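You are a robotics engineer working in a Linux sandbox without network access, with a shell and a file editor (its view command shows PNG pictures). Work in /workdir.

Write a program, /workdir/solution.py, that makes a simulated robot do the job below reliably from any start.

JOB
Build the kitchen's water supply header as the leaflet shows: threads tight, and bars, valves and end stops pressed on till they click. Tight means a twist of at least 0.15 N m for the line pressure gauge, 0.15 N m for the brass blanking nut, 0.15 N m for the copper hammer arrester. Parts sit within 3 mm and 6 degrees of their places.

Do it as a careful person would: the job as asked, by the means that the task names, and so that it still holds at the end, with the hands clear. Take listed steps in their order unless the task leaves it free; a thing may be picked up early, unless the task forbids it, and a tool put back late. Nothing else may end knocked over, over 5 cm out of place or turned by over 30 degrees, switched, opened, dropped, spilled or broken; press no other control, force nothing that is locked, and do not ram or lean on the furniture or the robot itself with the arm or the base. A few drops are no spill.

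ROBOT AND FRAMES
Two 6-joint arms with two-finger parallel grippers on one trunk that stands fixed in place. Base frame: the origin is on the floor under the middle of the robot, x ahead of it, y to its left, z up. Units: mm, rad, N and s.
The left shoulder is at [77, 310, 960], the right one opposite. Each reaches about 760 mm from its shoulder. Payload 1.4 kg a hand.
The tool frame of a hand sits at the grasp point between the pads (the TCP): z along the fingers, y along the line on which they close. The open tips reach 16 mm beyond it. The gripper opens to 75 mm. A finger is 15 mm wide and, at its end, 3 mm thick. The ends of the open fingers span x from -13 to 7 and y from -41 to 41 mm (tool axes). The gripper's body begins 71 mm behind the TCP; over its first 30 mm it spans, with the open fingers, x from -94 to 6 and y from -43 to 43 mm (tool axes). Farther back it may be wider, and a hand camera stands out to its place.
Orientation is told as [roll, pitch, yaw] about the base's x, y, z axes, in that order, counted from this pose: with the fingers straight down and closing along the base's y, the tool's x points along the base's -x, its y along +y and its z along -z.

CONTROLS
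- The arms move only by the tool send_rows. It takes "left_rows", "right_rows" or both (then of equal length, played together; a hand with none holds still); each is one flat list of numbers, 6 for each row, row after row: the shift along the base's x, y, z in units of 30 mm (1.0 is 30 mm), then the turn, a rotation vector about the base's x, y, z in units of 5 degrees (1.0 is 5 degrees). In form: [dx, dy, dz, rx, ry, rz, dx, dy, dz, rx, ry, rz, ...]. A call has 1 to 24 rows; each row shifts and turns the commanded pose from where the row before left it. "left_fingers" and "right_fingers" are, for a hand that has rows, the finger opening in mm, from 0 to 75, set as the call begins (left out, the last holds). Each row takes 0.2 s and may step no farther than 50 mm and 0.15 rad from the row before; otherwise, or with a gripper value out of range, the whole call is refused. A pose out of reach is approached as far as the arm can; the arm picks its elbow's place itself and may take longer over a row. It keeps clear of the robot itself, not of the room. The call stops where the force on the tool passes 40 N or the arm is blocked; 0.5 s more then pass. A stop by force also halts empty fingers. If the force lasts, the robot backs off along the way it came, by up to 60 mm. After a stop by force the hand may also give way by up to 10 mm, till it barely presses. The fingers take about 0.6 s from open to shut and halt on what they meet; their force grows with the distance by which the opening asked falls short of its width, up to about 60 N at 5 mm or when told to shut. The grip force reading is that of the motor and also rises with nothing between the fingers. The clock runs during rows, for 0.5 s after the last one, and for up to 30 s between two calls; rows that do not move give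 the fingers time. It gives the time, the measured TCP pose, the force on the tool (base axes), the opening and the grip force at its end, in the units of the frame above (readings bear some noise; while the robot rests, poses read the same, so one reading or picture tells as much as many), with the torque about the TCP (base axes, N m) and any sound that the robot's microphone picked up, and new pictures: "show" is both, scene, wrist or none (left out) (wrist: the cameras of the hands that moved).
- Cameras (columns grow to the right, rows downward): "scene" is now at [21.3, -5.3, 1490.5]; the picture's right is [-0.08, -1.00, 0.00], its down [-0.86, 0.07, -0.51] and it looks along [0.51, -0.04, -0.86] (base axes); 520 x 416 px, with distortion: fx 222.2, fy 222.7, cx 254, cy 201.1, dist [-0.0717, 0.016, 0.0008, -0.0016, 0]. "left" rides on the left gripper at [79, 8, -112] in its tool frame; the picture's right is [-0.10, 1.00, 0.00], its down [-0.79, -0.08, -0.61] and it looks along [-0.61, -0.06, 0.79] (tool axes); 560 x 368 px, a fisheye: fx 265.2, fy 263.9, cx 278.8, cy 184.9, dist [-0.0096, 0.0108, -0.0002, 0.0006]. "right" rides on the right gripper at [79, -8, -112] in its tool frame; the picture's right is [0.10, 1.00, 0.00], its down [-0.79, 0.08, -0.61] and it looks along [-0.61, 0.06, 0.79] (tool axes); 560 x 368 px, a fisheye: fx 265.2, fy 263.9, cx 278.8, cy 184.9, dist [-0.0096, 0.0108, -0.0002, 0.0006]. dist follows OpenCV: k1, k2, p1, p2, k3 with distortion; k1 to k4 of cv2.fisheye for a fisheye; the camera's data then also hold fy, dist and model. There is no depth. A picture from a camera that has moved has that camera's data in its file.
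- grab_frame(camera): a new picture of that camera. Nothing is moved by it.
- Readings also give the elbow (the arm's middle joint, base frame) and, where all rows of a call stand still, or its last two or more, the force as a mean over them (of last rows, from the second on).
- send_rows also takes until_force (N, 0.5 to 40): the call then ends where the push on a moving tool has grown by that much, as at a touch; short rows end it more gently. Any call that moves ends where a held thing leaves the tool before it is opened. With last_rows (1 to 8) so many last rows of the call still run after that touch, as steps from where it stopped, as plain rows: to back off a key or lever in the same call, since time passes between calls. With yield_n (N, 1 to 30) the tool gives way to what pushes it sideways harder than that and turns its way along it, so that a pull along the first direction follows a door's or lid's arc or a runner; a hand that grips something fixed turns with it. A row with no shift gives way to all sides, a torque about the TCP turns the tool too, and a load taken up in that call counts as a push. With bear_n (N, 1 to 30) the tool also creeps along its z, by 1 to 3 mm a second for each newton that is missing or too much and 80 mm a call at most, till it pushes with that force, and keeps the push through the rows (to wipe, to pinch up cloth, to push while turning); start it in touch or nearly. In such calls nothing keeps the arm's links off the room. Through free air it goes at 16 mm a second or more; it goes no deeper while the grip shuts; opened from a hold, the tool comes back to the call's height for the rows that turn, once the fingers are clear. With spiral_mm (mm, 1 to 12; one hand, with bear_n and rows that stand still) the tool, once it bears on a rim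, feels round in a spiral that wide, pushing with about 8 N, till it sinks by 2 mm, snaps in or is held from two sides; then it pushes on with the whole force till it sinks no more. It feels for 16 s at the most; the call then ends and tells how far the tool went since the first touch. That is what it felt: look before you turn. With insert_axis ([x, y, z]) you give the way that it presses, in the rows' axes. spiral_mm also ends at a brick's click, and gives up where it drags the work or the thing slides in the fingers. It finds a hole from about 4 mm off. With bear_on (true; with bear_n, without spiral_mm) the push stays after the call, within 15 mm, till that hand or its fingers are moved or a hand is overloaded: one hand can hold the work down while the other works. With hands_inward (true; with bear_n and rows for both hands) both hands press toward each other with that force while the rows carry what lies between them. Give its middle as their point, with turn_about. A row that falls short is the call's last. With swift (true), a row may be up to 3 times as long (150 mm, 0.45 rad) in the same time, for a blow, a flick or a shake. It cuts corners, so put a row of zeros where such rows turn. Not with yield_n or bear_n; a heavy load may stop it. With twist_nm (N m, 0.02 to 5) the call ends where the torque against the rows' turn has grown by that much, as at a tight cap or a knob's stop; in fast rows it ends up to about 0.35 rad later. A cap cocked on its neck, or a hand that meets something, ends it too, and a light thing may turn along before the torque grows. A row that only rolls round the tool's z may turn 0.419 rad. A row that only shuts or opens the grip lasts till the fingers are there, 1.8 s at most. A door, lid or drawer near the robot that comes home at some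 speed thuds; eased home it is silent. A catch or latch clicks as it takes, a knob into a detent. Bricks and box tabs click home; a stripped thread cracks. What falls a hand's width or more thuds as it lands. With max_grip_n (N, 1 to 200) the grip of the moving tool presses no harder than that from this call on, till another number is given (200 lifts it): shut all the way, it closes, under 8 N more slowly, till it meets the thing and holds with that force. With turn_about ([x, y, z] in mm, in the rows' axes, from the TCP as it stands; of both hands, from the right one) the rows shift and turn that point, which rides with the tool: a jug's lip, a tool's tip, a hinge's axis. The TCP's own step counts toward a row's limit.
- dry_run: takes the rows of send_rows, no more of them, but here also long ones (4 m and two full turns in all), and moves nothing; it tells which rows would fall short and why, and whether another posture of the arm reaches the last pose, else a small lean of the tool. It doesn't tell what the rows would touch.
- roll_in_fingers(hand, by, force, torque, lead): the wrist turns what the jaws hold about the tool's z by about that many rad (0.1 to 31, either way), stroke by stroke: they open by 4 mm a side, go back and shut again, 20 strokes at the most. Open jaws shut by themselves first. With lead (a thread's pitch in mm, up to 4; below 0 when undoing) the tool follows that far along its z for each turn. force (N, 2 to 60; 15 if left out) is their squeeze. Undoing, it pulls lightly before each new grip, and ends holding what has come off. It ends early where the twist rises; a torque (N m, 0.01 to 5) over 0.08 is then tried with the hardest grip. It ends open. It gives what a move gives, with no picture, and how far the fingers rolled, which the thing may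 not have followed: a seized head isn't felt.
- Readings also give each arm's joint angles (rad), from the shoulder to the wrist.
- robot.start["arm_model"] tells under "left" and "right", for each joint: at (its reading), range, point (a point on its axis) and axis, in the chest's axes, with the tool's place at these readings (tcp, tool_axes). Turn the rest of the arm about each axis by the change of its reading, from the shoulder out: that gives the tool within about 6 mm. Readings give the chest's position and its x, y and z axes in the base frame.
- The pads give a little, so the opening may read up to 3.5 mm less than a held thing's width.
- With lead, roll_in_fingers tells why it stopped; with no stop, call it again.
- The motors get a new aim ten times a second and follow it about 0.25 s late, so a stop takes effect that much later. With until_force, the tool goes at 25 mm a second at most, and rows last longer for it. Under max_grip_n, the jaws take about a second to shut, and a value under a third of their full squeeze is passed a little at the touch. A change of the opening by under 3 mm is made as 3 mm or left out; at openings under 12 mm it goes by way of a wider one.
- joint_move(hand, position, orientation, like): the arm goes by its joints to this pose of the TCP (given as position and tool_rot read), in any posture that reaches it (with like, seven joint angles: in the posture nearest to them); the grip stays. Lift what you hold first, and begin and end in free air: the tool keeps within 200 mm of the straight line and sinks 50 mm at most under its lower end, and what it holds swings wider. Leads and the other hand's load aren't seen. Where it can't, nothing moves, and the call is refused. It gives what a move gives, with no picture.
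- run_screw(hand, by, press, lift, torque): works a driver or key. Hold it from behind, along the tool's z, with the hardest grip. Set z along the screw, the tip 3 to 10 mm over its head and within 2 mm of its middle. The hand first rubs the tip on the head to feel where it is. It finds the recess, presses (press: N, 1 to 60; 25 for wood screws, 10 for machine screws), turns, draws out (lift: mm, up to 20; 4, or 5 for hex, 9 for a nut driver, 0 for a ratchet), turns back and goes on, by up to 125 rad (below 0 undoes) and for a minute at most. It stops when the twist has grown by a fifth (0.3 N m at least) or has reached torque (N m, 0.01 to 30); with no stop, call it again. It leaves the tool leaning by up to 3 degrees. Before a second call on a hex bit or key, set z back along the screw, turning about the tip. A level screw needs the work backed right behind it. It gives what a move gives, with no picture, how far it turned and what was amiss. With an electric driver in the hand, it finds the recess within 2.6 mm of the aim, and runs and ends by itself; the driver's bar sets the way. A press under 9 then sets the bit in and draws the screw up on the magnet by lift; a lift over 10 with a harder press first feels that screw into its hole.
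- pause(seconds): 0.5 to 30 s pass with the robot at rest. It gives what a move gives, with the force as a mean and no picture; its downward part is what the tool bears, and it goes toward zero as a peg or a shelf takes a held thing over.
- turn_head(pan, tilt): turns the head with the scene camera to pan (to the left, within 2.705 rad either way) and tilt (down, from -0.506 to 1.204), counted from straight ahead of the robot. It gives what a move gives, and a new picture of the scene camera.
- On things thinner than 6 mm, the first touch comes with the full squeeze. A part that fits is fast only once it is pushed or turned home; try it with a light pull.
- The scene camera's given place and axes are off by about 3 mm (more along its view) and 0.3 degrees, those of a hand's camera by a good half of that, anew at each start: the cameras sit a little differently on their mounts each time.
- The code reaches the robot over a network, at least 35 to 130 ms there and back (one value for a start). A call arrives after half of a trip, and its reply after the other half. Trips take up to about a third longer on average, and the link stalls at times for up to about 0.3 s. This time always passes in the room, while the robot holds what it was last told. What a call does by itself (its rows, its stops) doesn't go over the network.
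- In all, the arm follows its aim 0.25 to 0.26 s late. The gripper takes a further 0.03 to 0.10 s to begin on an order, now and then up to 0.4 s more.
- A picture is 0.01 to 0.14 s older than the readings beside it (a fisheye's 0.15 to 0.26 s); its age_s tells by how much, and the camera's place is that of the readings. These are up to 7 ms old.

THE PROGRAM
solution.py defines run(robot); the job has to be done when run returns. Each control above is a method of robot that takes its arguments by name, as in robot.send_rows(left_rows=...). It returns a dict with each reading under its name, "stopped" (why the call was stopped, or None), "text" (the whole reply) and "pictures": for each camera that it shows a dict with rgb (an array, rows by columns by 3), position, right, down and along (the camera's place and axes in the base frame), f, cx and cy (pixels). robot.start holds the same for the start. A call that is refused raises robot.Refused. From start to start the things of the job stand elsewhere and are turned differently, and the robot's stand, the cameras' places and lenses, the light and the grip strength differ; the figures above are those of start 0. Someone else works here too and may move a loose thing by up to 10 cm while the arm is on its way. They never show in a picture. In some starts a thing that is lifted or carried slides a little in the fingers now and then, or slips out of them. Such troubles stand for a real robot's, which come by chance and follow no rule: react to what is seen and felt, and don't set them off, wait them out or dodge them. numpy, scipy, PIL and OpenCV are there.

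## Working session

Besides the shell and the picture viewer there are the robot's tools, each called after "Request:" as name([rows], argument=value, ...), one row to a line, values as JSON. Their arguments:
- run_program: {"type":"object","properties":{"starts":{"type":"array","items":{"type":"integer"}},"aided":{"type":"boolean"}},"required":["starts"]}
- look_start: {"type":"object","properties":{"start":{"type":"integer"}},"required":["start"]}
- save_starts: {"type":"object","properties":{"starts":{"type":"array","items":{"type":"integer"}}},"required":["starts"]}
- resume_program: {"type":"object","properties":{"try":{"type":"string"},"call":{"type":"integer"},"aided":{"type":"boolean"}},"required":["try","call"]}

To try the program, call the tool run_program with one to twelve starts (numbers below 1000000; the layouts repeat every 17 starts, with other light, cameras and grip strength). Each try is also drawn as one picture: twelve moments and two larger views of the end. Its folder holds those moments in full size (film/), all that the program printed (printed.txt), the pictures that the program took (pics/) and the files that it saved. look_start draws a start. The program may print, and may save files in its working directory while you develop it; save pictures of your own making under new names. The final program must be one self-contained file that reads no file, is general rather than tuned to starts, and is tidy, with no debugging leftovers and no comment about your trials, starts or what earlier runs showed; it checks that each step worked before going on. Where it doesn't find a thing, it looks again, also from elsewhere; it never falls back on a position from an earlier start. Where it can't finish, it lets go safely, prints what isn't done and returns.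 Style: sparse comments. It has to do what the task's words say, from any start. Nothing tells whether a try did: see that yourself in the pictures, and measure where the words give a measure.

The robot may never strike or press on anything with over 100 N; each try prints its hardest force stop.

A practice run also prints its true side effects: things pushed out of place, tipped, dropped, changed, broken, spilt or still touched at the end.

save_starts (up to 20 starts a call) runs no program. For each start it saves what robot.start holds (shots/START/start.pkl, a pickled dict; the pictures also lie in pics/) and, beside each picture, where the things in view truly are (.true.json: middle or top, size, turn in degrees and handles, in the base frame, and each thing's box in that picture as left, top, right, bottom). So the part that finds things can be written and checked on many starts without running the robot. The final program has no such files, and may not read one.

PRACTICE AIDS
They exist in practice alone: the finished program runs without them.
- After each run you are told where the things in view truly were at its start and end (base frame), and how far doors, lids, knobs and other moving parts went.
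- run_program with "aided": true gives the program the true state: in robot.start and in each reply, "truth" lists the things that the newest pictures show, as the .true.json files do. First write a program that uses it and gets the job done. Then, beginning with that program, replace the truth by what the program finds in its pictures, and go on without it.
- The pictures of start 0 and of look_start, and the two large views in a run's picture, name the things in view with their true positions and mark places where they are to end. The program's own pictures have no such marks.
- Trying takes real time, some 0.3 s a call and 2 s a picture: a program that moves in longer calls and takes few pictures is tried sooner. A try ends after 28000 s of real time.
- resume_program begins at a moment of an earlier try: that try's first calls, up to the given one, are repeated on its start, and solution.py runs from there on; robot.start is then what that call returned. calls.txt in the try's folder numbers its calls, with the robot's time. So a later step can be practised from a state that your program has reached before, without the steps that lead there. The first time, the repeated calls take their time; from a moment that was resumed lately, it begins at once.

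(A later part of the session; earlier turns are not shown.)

View /workdir/start0/pics/000_scene.png

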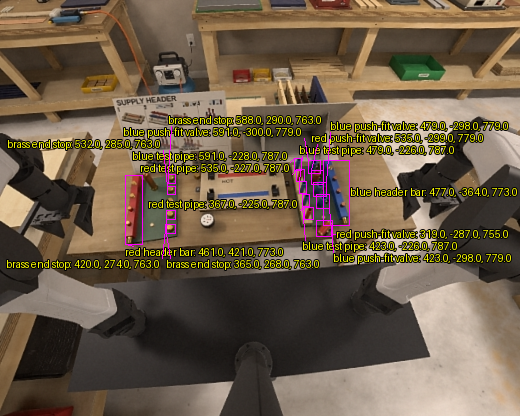

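```bash
cd /workdir; grep -v "look " runs/025_start69/log.txt | awk '/checkpoint 09/{f=1} f' | cut -c1-170 | head -230
```

```text
== checkpoint 09 at call 473 t=969.6
   cpu 80
LEG red pipe left True 0.4 h [ 0.  0. 52.] from (-58, 45) to (-30, 45) [587.5  29.7 830.8]
  #487 t=996.3 lower red pipe 0 [-1.4  0.9 21.4  0.2  0.  -0. ]
  #494 t=1003.3 lower red pipe 1 [-0.   0.4 12.   2.6  2.5 -1.8]
  #495 t=1005.5 press red pipe 4 [ 4.5 -2.3  4.6] [ 1.1 -0.7 -0.5  0.2 -0.3 -0.2]
  #496 t=1006.9 press red pipe 9 [-1.2 -0.3  7.6] [ 0.6  0.6 -0.6  0.2 -0.3 -0.2]
  #500 t=1011.3 check red pipe [ 0.8 -0.5 -4.1] [ 3.2  3.3 20.9]
== checkpoint 10 at call 500 t=1011.3
   cpu 83
LEG red pipe right True 0.6 h [ 0.  0. 52.] from (73, 55) to (30, 55) [587.4  90.  830.9]
  #516 t=1038.9 lower red pipe 0 [ 0.3  0.1 10.5 -0.1 -0.5 -0.2]
  #517 t=1041.0 press red pipe 4 [2.9 2.  5.8] [ 1.1  1.6 -1.3  0.3 -0.3 -0.1]
  #518 t=1042.4 press red pipe 9 [-4.8 -3.1  6.4] [-0.7  0.8 -2.5  0.4  0.1  0.2]
  #522 t=1046.8 check red pipe [-0.6 -0.7 -1.3] [ -2.8   1.2 -49.9]
== checkpoint 11 at call 522 t=1046.8
   cpu 85
LEG blue pipe right True 0.3 h [ 0.  0. 52.] from (81, 30) to (40, 30) [486.8  30.  830.8]
  #535 t=1066.6 lower blue pipe 0 [-0.3 -0.2 10.5 -0.7  1.1  0.1]
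  #536 t=1068.9 press blue pipe 4 [6.3 4.4 4. ] [ 0.3  0.1 -0.7  0.2 -0.2 -0.1]
  #537 t=1070.3 press blue pipe 9 [ 0.  -0.6  7.5] [-0.   0.2 -1.  -0.1  0.1  0.1]
  #541 t=1074.6 check blue pipe [ 0.9  0.  -0.7] [  0.9  -0.5 -49.9]
== checkpoint 12 at call 541 t=1074.6
   cpu 88
LEG blue pipe right True 0.2 h [ 0.  0. 52.] from (-44, 25) to (20, 25) [487.1 -30.  830.7]
  #550 t=1092.6 lower blue pipe 0 [-0.3 -0.5 19.3 -0.2  0.1 -0.1]
  #556 t=1098.6 lower blue pipe 1 [-0.1 -0.2  6.8 -0.   0.1 -0. ]
  #557 t=1100.9 press blue pipe 4 [ 1.2 -0.2  5.4] [ 0.5 -0.  -1.1 -0.2  0.3 -0.1]
  #558 t=1102.3 press blue pipe 9 [ 4.7  3.2 12.2] [ 0.6  0.6 -1.1 -0.   0.1  0.2]
  #562 t=1106.5 check blue pipe [ 0.4 -0.3 -0.3] [-0.4 -0.5 70.2]
== checkpoint 13 at call 562 t=1106.5
   cpu 90
LEG blue pipe right True 0.4 h [ 0.  0. 52.] from (6, 40) to (30, 40) [486.8  90.4 831.1]
  #573 t=1126.6 lower blue pipe 0 [-1.3 -0.5 17.7 -0.1  0.1  0.2]
  #577 t=1132.2 lower blue pipe 1 [-0.6  0.6 17.3 -0.   0.4  0.4]
  #582 t=1138.2 lower blue pipe 2 [-2.  -1.4 17.6 -0.5  0.6  0.2]
  #589 t=1146.1 lower blue pipe 3 [-1.1 -0.5 17.7 -0.4  0.4  0. ]
  #595 t=1153.3 lower blue pipe 4 [-0.8 -0.  17.5 -0.1  0.3 -0.2]
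  #599 t=1158.6 lower blue pipe 5 [-2.3 -1.5 17.1 -0.1  0.6  0.3]
  #605 t=1165.8 lower blue pipe 6 [ 0.   1.  17.3 -0.3  0.2  0.2]
  #610 t=1171.4 lower blue pipe 7 [-5.2 -3.3 19.  -1.8  3.1  2.7]
  #615 t=1178.5 lower blue pipe 8 [ 0.6 -0.4 18.5 -0.1  0.3  0. ]
  #621 t=1185.9 lower blue pipe 9 [-0.5  2.1 18.8 -0.2  0.3  0.3]
  #630 t=1195.5 lower blue pipe 10 [-2.7  0.3 18.6 -0.1  0.2  0. ]
  #636 t=1202.5 lower blue pipe 11 [ 0.7 -0.9 18.7 -0.1  0.4  0.4]
  #644 t=1211.0 lower blue pipe 12 [-0.6  1.6 19.  -0.1  0.1  0.1]
  #650 t=1217.9 lower blue pipe 13 [-1.4 -2.3 19.  -0.4  0.2  0.1]
!! #652 t=1220.1 Trouble("the blue pipe doesn't go in")
the blue pipe doesn't go in
LEG blue pipe left True 0.2 h [ 0.  0. 52.] from (-51, 25) to (-20, 25) [486.8  90.1 831. ]
  #675 t=1263.1 lower blue pipe 0 [-1.4 -1.6 19.3 -0.2  0.2 -0.4]
  #681 t=1270.2 lower blue pipe 1 [ 0.3  1.8 19.4  0.3  0.1 -0.4]
  #688 t=1277.5 lower blue pipe 2 [-0.4  0.2 18.3  0.2  0.2  0. ]
  #692 t=1282.9 lower blue pipe 3 [-0.3  0.7 18.8  0.1  0.3 -0.1]
  #699 t=1290.4 lower blue pipe 4 [-0.3  0.6 19.3  0.   0.1  0.2]
  #703 t=1295.7 lower blue pipe 5 [-1.4 -0.1 19.   0.2  0.3 -0. ]
  #708 t=1301.4 lower blue pipe 6 [ 1.6  0.6 17.6  0.1  0.2 -0. ]
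  #712 t=1307.0 lower blue pipe 7 [-3.3  0.7 18.5  0.1  0.2 -0.2]
  #718 t=1313.8 lower blue pipe 8 [ 1.  -0.9 17.7  0.3  0.2 -0.1]
  #722 t=1319.3 lower blue pipe 9 [ 0.9  3.6 18.7  0.3  0.   0.1]
  #730 t=1328.0 lower blue pipe 10 [-2.5  1.7 18.7  0.4  0.2  0. ]
  #735 t=1334.5 lower blue pipe 11 [-0.1 -1.1 19.4  0.2  0.3 -0.1]
  #744 t=1344.1 lower blue pipe 12 [-0.4  2.4 18.8 -0.   0.1 -0.1]
  #748 t=1349.7 lower blue pipe 13 [-2.4 -1.3 18.6  0.1 -0.3 -0.1]
!! #750 t=1351.8 Trouble("the blue pipe doesn't go in")
the blue pipe doesn't go in
LEG blue pipe left True 0.2 h [ 0.  0. 52.] from (-50, 29) to (-30, 30) [486.8  90.1 831. ]
  #771 t=1383.5 lower blue pipe 0 [-0.7  0.3 19.4  0.1  0.3  0. ]
  #775 t=1389.1 lower blue pipe 1 [-0.2  0.5 19.4  0.1  0.2 -0. ]
  #781 t=1395.9 lower blue pipe 2 [ 0.1  0.7 19.4  0.3  0.1 -0. ]
  #785 t=1401.4 lower blue pipe 3 [-0.2  0.3 19.2  0.  -0.  -0.1]
  #792 t=1409.1 lower blue pipe 4 [-0.6  1.  19.3  0.2  0.  -0.1]
  #800 t=1417.0 lower blue pipe 5 [ 0.3 -0.1 12.2  1.   0.7  0. ]
  #801 t=1419.3 press blue pipe 4 [ 0.9 -1.   7.3] [ 1.1 -0.2  7.1  0.2 -0.1  0.1]
  #802 t=1420.7 press blue pipe 9 [-5.5  1.1 11.9] [ 1.1  0.4  7.5 -0.4 -0.6  0.2]
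  #803 t=1422.2 press blue pipe 14 [-2.1  1.  15.7] [ 0.1  0.8  7.  -0.1 -0.1  0.2]
  #804 t=1423.6 press blue pipe 19 [ 1.   0.  20.1] [-1.7  1.5  4.7  0.2 -0.   0.1]
  #805 t=1425.0 press blue pipe 24 [ 1.6 -0.1 23.6] [-2.4  2.5 -6.2  0.7  0.8  0. ]
  #809 t=1429.8 check blue pipe [-6.9  4.1 -2.5] [ 5.3  1.3 90.3]
!! #809 t=1429.8 Trouble("the blue pipe isn't home")
the blue pipe isn't home
LEG blue pipe left True 0.3 h [ 0.  0. 52.] from (-30, 25) to (-20, 30) [486.8  90.1 830.9]
  #819 t=1443.9 lower blue pipe 0 [-1.5  1.5 19.   0.2  0.3  0.3]
  #824 t=1449.2 lower blue pipe 1 [-0.2  0.3  8.3  0.9  1.9  0.2]
  #825 t=1451.6 press blue pipe 4 [ 2.1 -0.8  2.2] [ 1.1 -0.5 -4.1  0.2 -0.  -0.1]
  #826 t=1453.0 press blue pipe 9 [ 1.1 -0.7  7.1] [ 1.1 -0.8 -3.2  0.  -0.1 -0.2]
  #830 t=1457.1 check blue pipe [ 0.8 -1.5 -3.7] [ -1.4   1.2 101.4]
== checkpoint 14 at call 830 t=1457.1
   cpu 111
LEG stop left True 1.3 h [ 0.  0. 20.] from (31, 50) to (0, 50) [588.6  30.  885.9]
  #839 t=1473.7 lower stop 0 [-5.6  1.2  3.5  0.5  2.  -0.6]
  #844 t=1480.0 lower stop 1 [-6.4  2.2  3.5  0.9  2.2 -0.2]
  #849 t=1486.0 lower stop 2 [ 0.6 -0.2 19.5  0.1 -0.1 -0.2]
  #855 t=1492.9 lower stop 3 [-0.6  1.  19.8 -0.1 -0.2 -0.1]
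  #861 t=1499.0 lower stop 4 [-6.5  3.8  6.6  1.1  1.7 -0.2]
  #865 t=1504.4 lower stop 5 [ 1.3 -1.6 19.8 -0.1 -0.1  0. ]
  #872 t=1511.8 lower stop 6 [ 0.9  0.1 19.5 -0.1 -0.3 -0.6]
  #879 t=1519.8 lower stop 7 [-7.3  2.8  4.8  0.7  1.8 -0.3]
  #885 t=1526.8 lower stop 8 [ 2.3 -3.  19.5 -0.3 -0.3 -0.2]
  #891 t=1533.7 lower stop 9 [ 1.8  1.8 19.  -0.3 -0.5 -0.3]
  #899 t=1542.1 lower stop 10 [-2.5 -1.3 19.5 -0.1 -0.3 -0.1]
  #906 t=1550.2 lower stop 11 [ 2.  -1.1 19.9 -0.  -0.3 -0.2]
  #913 t=1557.9 lower stop 12 [ 0.4  1.5 19.3 -0.2 -0.2 -0. ]
  #921 t=1566.7 lower stop 13 [-1.8 -0.4 19.6 -0.  -0.1  0.2]
!! #923 t=1568.8 Trouble("the stop doesn't go in")
the stop doesn't go in
LEG stop left True 1.3 h [ 0.  0. 20.] from (-81, 50) to (0, 50) [588.5  30.  885.8]
  #944 t=1602.9 lower stop 0 [ 2.1  0.1 21.9 -0.  -0.7  0.1]
  #948 t=1608.0 lower stop 1 [ 1.7 -1.1 22.  -0.2 -0.8 -0.1]
  #956 t=1616.1 lower stop 2 [-5.6  1.8  2.6  0.7  1.8 -0.3]
  #960 t=1621.6 lower stop 3 [-5.3  1.   1.8  0.8  2.3 -0.3]
  #967 t=1628.9 lower stop 4 [ 1.3 -0.2 19.3  0.  -0.1 -0. ]
  #975 t=1637.9 lower stop 5 [ 0.1 -0.3 19.1  0.1 -0.1  0. ]
  #981 t=1644.5 lower stop 6 [ 2.   0.4 19.  -0.3 -0.4  0.1]
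  #986 t=1650.7 lower stop 7 [-6.7  2.1  2.   0.8  1.8 -0. ]
  #991 t=1656.5 lower stop 8 [ 2.6 -2.8 19.8 -0.2 -0.4 -0. ]
  #997 t=1663.2 lower stop 9 [ 0.7  1.2 19.5 -0.   0.1 -0.1]
  #1004 t=1670.7 lower stop 10 [-7.6  0.4  1.9  0.7  1.9 -0.4]
  #1009 t=1677.3 lower stop 11 [ 1.8 -1.2 19.3  0.1  0.1  0.2]
  #1016 t=1684.8 lower stop 12 [ 0.7  2.2 19.8 -0.1 -0.3 -0.1]
  #1021 t=1690.9 lower stop 13 [-6.6  0.7  1.8  1.   1.8  0. ]
!! #1023 t=1693.2 Trouble("the stop doesn't go in")
the stop doesn't go in
LEG stop left True 1.3 h [ 0.  0. 20.] from (-81, 51) to (0, 50) [588.7  30.  885.8]
  #1045 t=1726.8 lower stop 0 [ 1.5  0.1 19.9  0.1 -0.3  0.1]
  #1051 t=1733.8 lower stop 1 [-6.5  1.3  3.7  0.8  1.8  0.1]
  #1058 t=1741.7 lower stop 2 [ 1.4 -1.1 19.6 -0.3 -0.3 -0.1]
  #1065 t=1749.3 lower stop 3 [ 0.1  0.7 19.5 -0.2 -0.2  0.2]
  #1071 t=1755.5 lower stop 4 [-0.  -1.4 19.8 -0.  -0.3 -0.2]
  #1077 t=1762.7 lower stop 5 [ 0.5  0.3 19.2  0.  -0.2  0.2]
  #1082 t=1768.2 lower stop 6 [-5.6  2.6  4.1  0.6  1.8 -0.3]
  #1088 t=1775.7 lower stop 7 [ 0.5 -0.5 19.8 -0.3 -0.4  0.1]
  #1094 t=1782.6 lower stop 8 [ 0.4 -0.8 19.2 -0.  -0.2 -0. ]
  #1099 t=1788.3 lower stop 9 [ 2.7  2.  19.2 -0.2 -0.2  0. ]
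  #1105 t=1794.9 lower stop 10 [-7.8  0.8  4.6  0.6  1.8 -0.2]
  #1109 t=1800.2 lower stop 11 [ 0.8 -1.2 19.7 -0.  -0.  -0.3]
  #1114 t=1806.2 lower stop 12 [ 0.8  2.  20.3 -0.2 -0.3  0. ]
  #1121 t=1814.4 lower stop 13 [-5.3  0.2  2.7  0.6  1.3  0. ]
!! #1123 t=1816.7 Trouble("the stop doesn't go in")
the stop doesn't go in
LEG stop left True 1.3 h [ 0.  0. 20.] from (-80, 50) to (-20, 50) [588.7  30.  885.7]
  #1143 t=1849.5 lower stop 0 [ 1.2 -0.6 19.6  0.  -0.5 -0.3]
  #1147 t=1854.6 lower stop 1 [-6.2  2.3  3.6  0.7  2.  -0.1]
  #1152 t=1860.6 lower stop 2 [ 1.6 -1.  19.1  0.1 -0.4  0.2]
  #1159 t=1868.2 lower stop 3 [-0.4  0.1 19.6 -0.  -0.2 -0.1]
  #1167 t=1876.8 lower stop 4 [-5.9  2.1  2.3  1.1  1.9 -0.2]
  #1173 t=1883.9 lower stop 5 [ 1.8 -2.7 19.9 -0.3 -0.3 -0. ]
  #1178 t=1889.8 lower stop 6 [ 0.2  1.4 19.2 -0.2  0.  -0.1]
  #1182 t=1895.7 lower stop 7 [-6.1  2.1  2.2  0.8  1.7  0.1]
  #1189 t=1903.1 lower stop 8 [ 1.3 -2.2 19.5 -0.  -0.1  0.1]
  #1194 t=1909.6 lower stop 9 [ 1.2  1.5 19.5 -0.1 -0.   0. ]
  #1200 t=1916.3 lower stop 10 [-7.7  2.1  2.9  1.   2.  -0. ]
  #1205 t=1922.9 lower stop 11 [ 3.1 -2.5 20.  -0.3 -0.4  0. ]
  #1212 t=1930.2 lower stop 12 [-0.8  0.6 19.6  0.   0.  -0.3]
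  #1217 t=1936.5 lower stop 13 [-7.1  1.6  2.5  1.   2.  -0.3]
!! #1219 t=1938.7 Trouble("the stop doesn't go in")
the stop doesn't go in
LEG stop left True 1.3 h [ 0.  0. 20.] from (-80, 51) to (0, 50) [588.5  29.9 885.8]
  #1242 t=1972.9 lower stop 0 [-3.3  2.3  7.   0.7  1.  -0. ]
  #1247 t=1978.2 lower stop 1 [ -7.    0.5   4.6   1.7 -11.1   9.4]
  #1252 t=1984.5 lower stop 2 [ 3.  -1.6 19.4 -0.3 -0.5 -0. ]
  #1256 t=1990.2 lower stop 3 [-7.1  2.3  5.4  0.6  1.8 -0.5]
  #1264 t=1998.8 lower stop 4 [ 1.1 -0.6 19.5 -0.1 -0.2 -0.1]
  #1269 t=2004.8 lower stop 5 [-1.7  0.9 18.8  0.   0.2  0.2]
  #1274 t=2010.8 lower stop 6 [ 2.7 -0.8 19.8 -0.2 -0.2 -0.2]
  #1278 t=2016.0 lower stop 7 [-7.5  3.   6.4  0.7  1.6  0.1]
  #1287 t=2025.3 lower stop 8 [ 1.1 -2.2 18.1  0.1 -0.1 -0.2]
  #1291 t=2030.8 lower stop 9 [ 1.6  1.8 19.1 -0.3 -0.3 -0.2]
  #1297 t=2037.5 lower stop 10 [-1.3  0.1 19.5  0.2 -0.3  0.3]
  #1305 t=2046.3 lower stop 11 [ 1.5 -1.8 19.4  0.  -0.1 -0.3]
  #1311 t=2052.7 lower stop 12 [ 0.2  1.9 20.  -0.2  0.  -0.2]
  #1317 t=2059.6 lower stop 13 [-7.6  2.   7.2  0.8  1.6  0.1]
!! #1319 t=2061.7 Trouble("the stop doesn't go in")
the stop doesn't go in
LEG stop left True 1.3 h [ 0.  0. 20.] from (-80, 51) to (-50, 50) [588.4  30.  885.8]
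  #1340 t=2094.8 lower stop 0 [ 2.2 -1.5 19.8 -0.4 -0.7  0.1]
  #1347 t=2102.5 lower stop 1 [ 0.1  0.6 19.6 -0.1 -0.3  0. ]
  #1355 t=2110.8 lower stop 2 [-5.8  2.7  2.3  1.1  2.   0.1]
  #1359 t=2116.3 lower stop 3 [ 2.1  0.4 19.4  0.1 -0.4  0.3]
  #1366 t=2123.8 lower stop 4 [ 0.4  0.1 19.9  0.1 -0.3  0.2]
  #1371 t=2130.2 lower stop 5 [ 0.4 -0.7 19.4 -0.1 -0.4 -0. ]
  #1377 t=2136.7 lower stop 6 [ 1.6  1.1 19.9 -0.  -0.2  0. ]
  #1381 t=2142.3 lower stop 7 [-6.7  3.4  2.9  1.3  1.9  0.3]
  #1389 t=2150.8 lower stop 8 [ 1.6 -2.2 19.7  0.1 -0.2 -0.1]
  #1395 t=2158.1 lower stop 9 [ 1.5  2.5 19.2 -0.2 -0.   0. ]
  #1401 t=2164.8 lower stop 10 [-6.8  2.4  2.9  1.2  1.5  0.2]
  #1408 t=2172.8 lower stop 11 [ 2.4 -1.2 19.3 -0.1 -0.3 -0.2]
  #1413 t=2179.0 lower stop 12 [-5.9  5.5  3.4  0.9  2.  -0.1]
  #1418 t=2185.3 lower stop 13 [-0.7 -0.9 19.8 -0.2 -0.1  0.3]
!! #1420 t=2187.5 Trouble("the stop doesn't go in")
the stop doesn't go in
```

```bash
cd /workdir; for s in 67 69 80; do echo "=== $s"; grep -v "look " runs/025_start$s/log.txt | awk '/checkpoint stock/{f=1} /checkpoint 01/{exit} f' | cut -c1-170 | head -48; done
```

```text
=== 67
== checkpoint stock at call 57 t=107.7
   cpu 40
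LEG red bar left True 0.3 h [-30.   0.  41.] from (70, 35) to (-20, 35) [590.6  -1.8 765.8]
  #70 t=137.9 lower red bar 0 [-0.4  4.9  2.2  1.1  0.3 -0.1]
  #78 t=146.8 lower red bar 1 [-0.3  0.   0.7  0.1  0.4 -0. ]
  #79 t=148.9 press red bar 4 [-0.8  0.4 -1.2] [ 0.7  0.4  1.2 -0.1 -0.3  0.2]
  #80 t=150.4 press red bar 9 [-9.8  5.   6.1] [ 0.2  0.   0.7  0.  -0.3  0.1]
  #81 t=151.8 press red bar 14 [-2.2  1.1 11.8] [ 0.5  0.2  1.2 -0.2 -0.2  0. ]
  #82 t=153.3 press red bar 19 [-1.2  0.8 14.6] [ 0.1  0.9  1.4  0.1 -0.   0.1]
  #83  ['heard: snap']
  #83 t=154.8 press red bar 24 [-0.6 -0.3 21.2] [-1.4  1.7 -0.9  0.2  0.   0.1]
  #87 t=159.3 check red bar [-0.2 -0.4  0.1 -0.2 -1.  -0.1] [-0.7  0.1 -0.1]
== checkpoint 00 at call 87 t=159.3
   cpu 43
LEG blue bar right True 0.2 h [30.  0. 41.] from (73, 20) to (-10, 20) [490.7  -1.8 765.8]
  #102 t=185.2 lower blue bar 0 [-0.5 -4.1  2.8 -0.9 -0.6  0.1]
  #109 t=193.3 lower blue bar 1 [-0.9 -3.6  2.7 -1.   0.6  0.1]
  #110 t=195.6 press blue bar 4 [3.1 0.5 1.9] [-0.5 -3.   2.6 -0.5 -0.  -0.2]
  #111 t=197.0 press blue bar 9 [7.  3.5 7.2] [-0.4 -2.   3.  -0.4  0.1 -0.2]
  #112 t=198.5 press blue bar 14 [-2.2 -3.4 10.4] [-0.4 -1.8  2.7 -0.3 -0.1 -0.1]
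  #113 t=199.9 press blue bar 19 [ 0.3  0.4 17.3] [ 0.2 -1.3  2.5 -0.2 -0.3 -0.2]
  #114 t=201.4 press blue bar 24 [ 0.4 -0.7 21.3] [ 0.4 -1.1  2.7 -0.2 -0.3 -0.1]
  #115 t=202.8 press blue bar 28 [ 0.6 -1.1 25. ] [-1.1 -2.1  1.5 -0.5  0.1 -0.2]
  #116 t=204.3 press blue bar 32 [-1.5 -0.3 26.3] [-2.7 -3.2 -3.9 -0.7  0.5 -0.2]
  #120 t=209.2 check blue bar [ 3.6 -0.9  1.   3.6 -0.4  4.6] [-0.2 -0.9  0.1]
!! #120 t=209.2 Trouble("the blue bar isn't home")
the blue bar isn't home
LEG blue bar right True 0.2 h [30.  0. 41.] from (40, 24) to (40, 25) [490.6  -1.8 765.7]
  #126 t=218.1 press blue bar 4 [-1.5 -1.2  1.8] [-0.8 -2.7  2.1 -0.5 -0.1  0.1]
  #127 t=219.5 press blue bar 9 [-0.3 -2.1  8.8] [-0.8 -2.2  2.5 -0.5  0.1  0.2]
  #128 t=220.9 press blue bar 14 [-1.4 -1.3 13.6] [-0.5 -1.9  2.7 -0.5 -0.   0.3]
  #129 t=222.4 press blue bar 19 [-4.  -1.6 16. ] [-0.8 -2.4  2.5 -0.6 -0.   0.4]
  #130 t=223.8 press blue bar 24 [-0.3 -1.3 21. ] [-1.3 -2.7  2.3 -0.7  0.1  0.5]
  #131 t=225.3 press blue bar 28 [-2.4 -1.4 24.2] [-3.3 -4.1 -0.9 -1.   0.4  0.5]
  #132 t=226.8 press blue bar 32 [ 0.2 -0.9 29.3] [-3.7 -4.5 -3.9 -1.   0.5  0.5]
  #136 t=231.7 check blue bar [ 3.9 -0.2  0.2  3.8 -0.7  4.9] [-0.9 -1.1 -0.1]
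!! #136 t=231.7 Trouble("the blue bar isn't home")
the blue bar isn't home
LEG blue bar right True 0.2 h [30.  0. 41.] from (40, 24) to (40, 25) [490.6  -1.8 765.7]
  #141 t=238.1 press blue bar 4 [-5.6 -2.9  1.4] [-0.7 -2.6  2.7 -0.5  0.1 -0. ]
  #142 t=239.6 press blue bar 9 [ 0.4 -1.5  8.8] [-0.5 -2.   3.1 -0.5 -0.1  0.1]
  #143 t=241.1 press blue bar 14 [-2.4 -0.7 12.2] [-0.3 -2.   3.2 -0.4 -0.1  0.1]
  #144 t=242.6 press blue bar 19 [-5.  -2.8 17.2] [-0.7 -2.2  2.9 -0.5 -0.1  0.2]
  #145 t=244.1 press blue bar 24 [-0.8 -0.8 21.9] [-1.9 -3.1  1.9 -0.6  0.1  0.2]
  #146 t=245.5 press blue bar 28 [-0.5 -2.1 26. ] [-2.8 -3.7  0.6 -0.7  0.2  0.2]
  #147 t=247.0 press blue bar 32 [-0.6 -0.9 28.7] [-3.8 -4.6 -3.3 -1.1  0.7  0.3]
  #151 t=251.8 check blue bar [ 4.2 -0.1  0.2  4.1 -0.5  4.9] [-0.8 -1.1 -0.1]
!! #151 t=251.8 Trouble("the blue bar isn't home")
=== 69
== checkpoint stock at call 53 t=101.8
   cpu 37
LEG red bar left True 0.3 h [-30.   0.  41.] from (71, 40) to (-20, 40) [587.   -0.3 765.8]
  #68 t=134.8 lower red bar 0 [-0.8  3.9  2.5  1.1  0.6 -0.1]
  #74 t=142.1 lower red bar 1 [-0.7  2.1  3.9  0.1  0.4 -0. ]
  #75 t=144.2 press red bar 4 [-2.2  0.7  1.6] [ 0.7 -0.3  0.8  0.   0.1  0.4]
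  #76 t=145.6 press red bar 9 [ 1.8 -1.6  6.8] [ 0.9 -0.3  1.7  0.1 -0.   0.3]
  #77 t=147.1 press red bar 14 [-0.4  0.3 10.6] [ 0.4 -0.4  2.4 -0.  -0.1  0.2]
  #78  ['heard: snap']
  #78 t=148.5 press red bar 19 [-2.2  1.6 16.8] [-0.3  0.6  1.9  0.1  0.2 -0. ]
  #82 t=152.7 check red bar [-0.1 -0.3  0.1 -0.1 -1.5  0. ] [-0.8  0.  -0.3]
== checkpoint 00 at call 82 t=152.7
   cpu 39
LEG blue bar right True 0.2 h [30.  0. 41.] from (73, 20) to (-10, 20) [487.   -0.  765.8]
  #96 t=177.4 lower blue bar 0 [-0.8 -2.3  2.8 -0.7  0.   0. ]
  #97 t=179.6 press blue bar 4 [-2.7 -1.8  1.6] [ 0.3 -0.2  1.1  0.1  0.  -0.3]
  #98 t=181.1 press blue bar 9 [1.5 1.6 7.8] [ 0.8  0.5  1.7  0.2 -0.  -0.3]
  #99 t=182.5 press blue bar 14 [ 2.1  1.7 12.3] [ 1.   1.1  1.6  0.3 -0.  -0.3]
  #100  ['heard: snap']
  #100 t=183.9 press blue bar 19 [-0.1  0.2 15. ] [ 0.9  1.5  0.7  0.4 -0.2 -0.3]
  #104 t=188.1 check blue bar [-0.4 -1.1  0.9 -0.4 -0.2 -0.2] [-0.4  0.3  0.2]
=== 80
== checkpoint stock at call 63 t=133.0
   cpu 48
LEG red bar left True 0.4 h [-30.   0.  41.] from (71, 45) to (-20, 45) [636.6   1.7 765.9]
  #75 t=158.3 lower red bar 0 [-0.6  3.9  3.7  0.5  0.3 -0.3]
  #84 t=167.8 lower red bar 1 [-0.5  1.2  4.3 -0.4 -0.3 -0.2]
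  #85 t=169.6 press red bar 4 [-4.5  2.6  0.7] [ 0.8  0.4  1.3 -0.2 -0.3  0.2]
  #86 t=171.0 press red bar 9 [ 1.8 -1.4  5.9] [ 0.7 -0.5  1.6 -0.2 -0.3  0.1]
  #87 t=172.4 press red bar 14 [ 2.4 -0.6 12.6] [ 0.6 -0.9  1.1 -0.3 -0.4  0. ]
  #88  ['heard: snap']
  #88 t=173.9 press red bar 19 [-4.6  1.4 15.9] [-0.2 -0.7 -0.7 -0.4 -0.4  0. ]
  #92 t=178.2 check red bar [-0.1 -0.3  0.3 -0.1 -0.9 -0.2] [-0.4  0.1 -0.1]
== checkpoint 00 at call 92 t=178.2
   cpu 50
LEG blue bar right True 0.4 h [30.  0. 41.] from (73, 35) to (-20, 35) [536.6   2.  765.8]
  #105 t=202.7 lower blue bar 0 [-0.8 -2.4  2.8 -0.8 -0.4  0.1]
  #106 t=205.0 press blue bar 4 [ 2.9  1.5 -1.2] [-0.6  0.7  1.5 -0.1 -0.  -0. ]
  #107 t=206.4 press blue bar 9 [-2.5 -1.7  5. ] [-0.4  1.   1.2  0.2  0.1  0.2]
  #108 t=207.7 press blue bar 14 [ 2.7  0.7 12. ] [-0.2  1.   1.1  0.3 -0.1  0.2]
  #109  ['heard: snap']
  #109 t=209.1 press blue bar 19 [ 1.8  2.1 15.4] [-1.4  1.   0.3  0.3  0.2  0.4]
  #113 t=213.3 check blue bar [-0.3 -0.5  0.3 -0.3 -0.8 -0.3] [-0.7  0.1 -0.1]
```

```bash
cd /workdir; grep -v "look " runs/025_start69/log.txt | awk '/checkpoint 01/{f=1} /checkpoint 05/{exit} f' | grep -v " turn " | cut -c1-150 | head -90;  grep -v "look " runs/025_start69/log.txt | awk '/checkpoint 01/{f=1} /checkpoint 02/{exit} f' | tail -16 | cut -c1-170
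```

```text
== checkpoint 01 at call 104 t=188.1
   cpu 42
LEG nut right True 1.5 h [ 0.  0. 17.] from (12, 35) to (40, 34) [586.4 -30.  793.5]
  #118 t=207.3 lower nut 0 [-0.2 -0.7  8.7  0.  -1.1  0.9]
  #123 t=214.7 stroke nut right [ 0.  0. 17.] 90.0 57
  #128 t=228.2 screw nut 1 7.7 0 90.0 0.7
  #130 t=235.7 screw nut 2 7.4 0 180.0 0.9
  #132 t=243.2 screw nut 3 7.0 0 270.0 1.1
  #135 t=250.7 screw nut 4 7.0 0 0.0 1.1
  #137 t=258.8 screw nut 5 6.6 0 90.0 1.1
  #139 t=266.3 screw nut 6 6.2 0 180.0 1.1
  #141 t=273.8 screw nut 7 5.8 0 270.0 1.1
  #144 t=281.3 screw nut 8 5.4 0 0.0 1.1
  #146 t=289.3 screw nut 9 5.0 0 90.0 1.1
  #148 t=296.9 screw nut 10 4.7 0 180.0 1.3
  #150 t=304.4 screw nut 11 4.3 0 270.0 1.4
  #153 t=311.9 screw nut 12 4.2 0 0.0 1.5
  #155 t=319.9 screw nut 13 3.9 0 90.0 1.6
  #157 t=327.5 screw nut 14 3.5 0 180.0 1.5
  #159 t=335.0 screw nut 15 3.1 0 270.0 1.4
  #162 t=342.5 screw nut 16 2.8 0 0.0 1.3
  #164 t=350.4 screw nut 17 2.4 0 90.0 1.1
  #166 t=358.1 screw nut 18 2.0 0 180.0 1.3
  #168 t=365.8 screw nut 19 1.7 0 270.0 1.1
  #171 t=373.3 screw nut 20 1.4 0 0.0 1.1
  #174 t=381.2 screw nut 21 1.0 0 90.0 1.1
  #177 t=389.2 screw nut 22 0.8 0 0.0 1.1
  #188 t=404.5 screw nut 23 0.4 0 90.0 1.1
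  #195 t=413.8 screw nut 24 0.3 1 0.0 1.1
== checkpoint 02 at call 196 t=415.6
   cpu 49
LEG gauge left True 0.4 h [ 0.  0. 39.] from (-71, 40) to (-30, 40) [486.8 -89.9 793.6]
  #208 t=438.8 lower gauge 0 [-0.1 -0.7  5.4 -0.5  0.6 -1.4]
  #213 t=446.6 stroke gauge right [ 0.  0. 39.] 120.0 75
  #220 t=466.5 screw gauge 1 6.1 0 120.0 0.7
  #222 t=475.3 screw gauge 2 5.6 0 240.0 0.9
  #224 t=484.0 screw gauge 3 5.1 0 360.0 1.2
  #227 t=492.7 screw gauge 4 3.1 0 0.0 1.2
  #229 t=501.8 screw gauge 5 2.6 0 120.0 1.2
  #231 t=510.5 screw gauge 6 2.1 0 240.0 1.2
  #233 t=519.2 screw gauge 7 1.6 0 360.0 1.3
  #236 t=527.9 screw gauge 8 1.3 0 0.0 1.2
  #239 t=537.0 screw gauge 9 0.6 0 0.0 1.2
  #252 t=556.0 screw gauge 10 0.2 0 120.0 1.1
  #265 t=575.2 screw gauge 11 -0.3 0 0.0 1.1
  #273 t=586.8 screw gauge 12 -0.4 1 60.0 1.1
== checkpoint 03 at call 274 t=588.9
   cpu 56
LEG red valve right True 0.7 h [ 0.  0. 40.] from (74, 55) to (-10, 54) [587.1  29.9 793.7]
  #285 t=607.3 lower red valve 0 [-0.3 -0.1 10.5  0.4  0.7  0. ]
  #286 t=609.4 press red valve 4 [-0.7 -0.3  4.7] [-0.4  0.   6.9 -0.3 -0.  -0.1]
  #287 t=610.8 press red valve 9 [-4.5 -3.9  8. ] [-0.5  1.3  4.1  0.1 -0.   0.2]
  #288 t=612.2 press red valve 14 [ 1.2  1.5 14.8] [-0.2  0.8  3.1  0.2 -0.1  0.3]
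  #289  ['heard: snap']
  #289 t=613.7 press red valve 19 [-1.3  0.9 17.1] [-1.1  1.8 -1.1  0.3  0.5  0.3]
  #293 t=618.1 check red valve [0.3 0.2 0.3] [ 0.1 -0.   0.1]
== checkpoint 04 at call 293 t=618.1
   cpu 58
LEG red valve right False 2.6 h [ 0.  0. 40.] from (-96, 10) to (90, 10) [347.  -39.5 739.4]
LEG red valve left True 0.4 h [ 0.  0. 40.] from (-100, 34) to (-20, 34) [587.4  90.  793.8]
  #321 t=670.9 lower red valve 0 [-0.1 -0.1 10.7 -0.1 -0.6  0.4]
  #322 t=673.0 press red valve 4 [-2.7 -1.   4.1] [-0.4 -0.5  6.3 -0.1 -0.3 -0.1]
  #323 t=674.5 press red valve 9 [-7.4  2.   9.1] [-0.1 -0.5  5.9 -0.2 -0.2 -0.1]
  #324 t=676.0 press red valve 14 [ 0.1  0.  13.6] [-0.4  0.1  5.9 -0.1 -0.2  0.1]
  #325  ['heard: snap']
  #325 t=677.4 press red valve 19 [-0.9  0.3 19.7] [-1.5  1.9  1.6  0.3  0.1  0.1]
  #329 t=681.8 check red valve [ 0.4 -0.   0.6] [0.4 0.8 2.1]
  #178 t=390.8 turn right [-1.6 -3.9 -7.6 -1.1  0.8 -0.5] 0.1 0.2 [ 0.5 -0.8  3.6] 26.9
  #179 t=392.1 turn right [-2.6 -3.1 -7.6 -0.8  0.4  0. ] 0.5 0.8 [4.3 0.8 1.8] 26.9
  #180 t=393.5 turn right [-3.3 -2.3 -6.9 -0.8  0.5  0.3] 2.3 2.7 [ 9.6  3.6 -0.6] 26.9
  #181 t=394.7 turn right [-3.7 -1.8 -7.5 -0.6  0.6  1. ] 1.4 1.6 [5.4 1.4 1.8] 26.9
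  #182 t=395.9 turn right [-4.6 -1.5 -7.9 -0.8  1.3  1.1] 2.1 2.2 [-0.1 -1.2 -0.9] 26.9
  #183 t=397.2 turn right [-4.6  0.1 -6.8 -0.4  1.5  1.4] 2.6 2.4 [6.4 2.7 1.9] 26.9
  #184 t=398.4 turn right [-5.4  0.5 -7.9 -0.1  1.8  1.8] 3.1 3.5 [-3.2 -3.3 -0.1] 26.9
  #185 t=399.6 turn right [-5.4  1.6 -7.4  0.3  1.9  2.1] 3.0 3.6 [-3.9 -4.2  3.1] 26.9
  #186 t=400.7 turn right [-5.3  2.  -7.6  0.5  2.1  1.5] 1.7 2.2 [-2.5 -3.7  2.4] 26.9
  #188 t=404.5 screw nut 23 0.4 0 90.0 1.1
  #189 t=406.2 turn right [-1.  -1.6 -1.9 -0.5  0.2  0. ] 0.0 -0.1 [-1.8 -0.1  1.9] 26.9
  #190 t=407.4 turn right [-1.1 -1.1 -1.8 -0.1  0.1  0.3] 0.9 1.2 [4.3 0.7 2.6] 26.9
  #191 t=408.7 turn right [-1.  -0.6 -1.7 -0.3  0.2  1.1] 1.7 1.8 [3.1 1.5 2.4] 26.9
  #192 t=409.9 turn right [-1.6 -0.4 -1.7 -0.2  0.2  1.3] 3.2 3.3 [4.9 1.2 3.5] 26.9
  #193 t=411.1 turn right [-0.9  0.6 -2.7 -1.   0.1  3.3] 7.7 7.9 [ 0.6 -2.8  0.8] 27.4
  #195 t=413.8 screw nut 24 0.3 1 0.0 1.1
```

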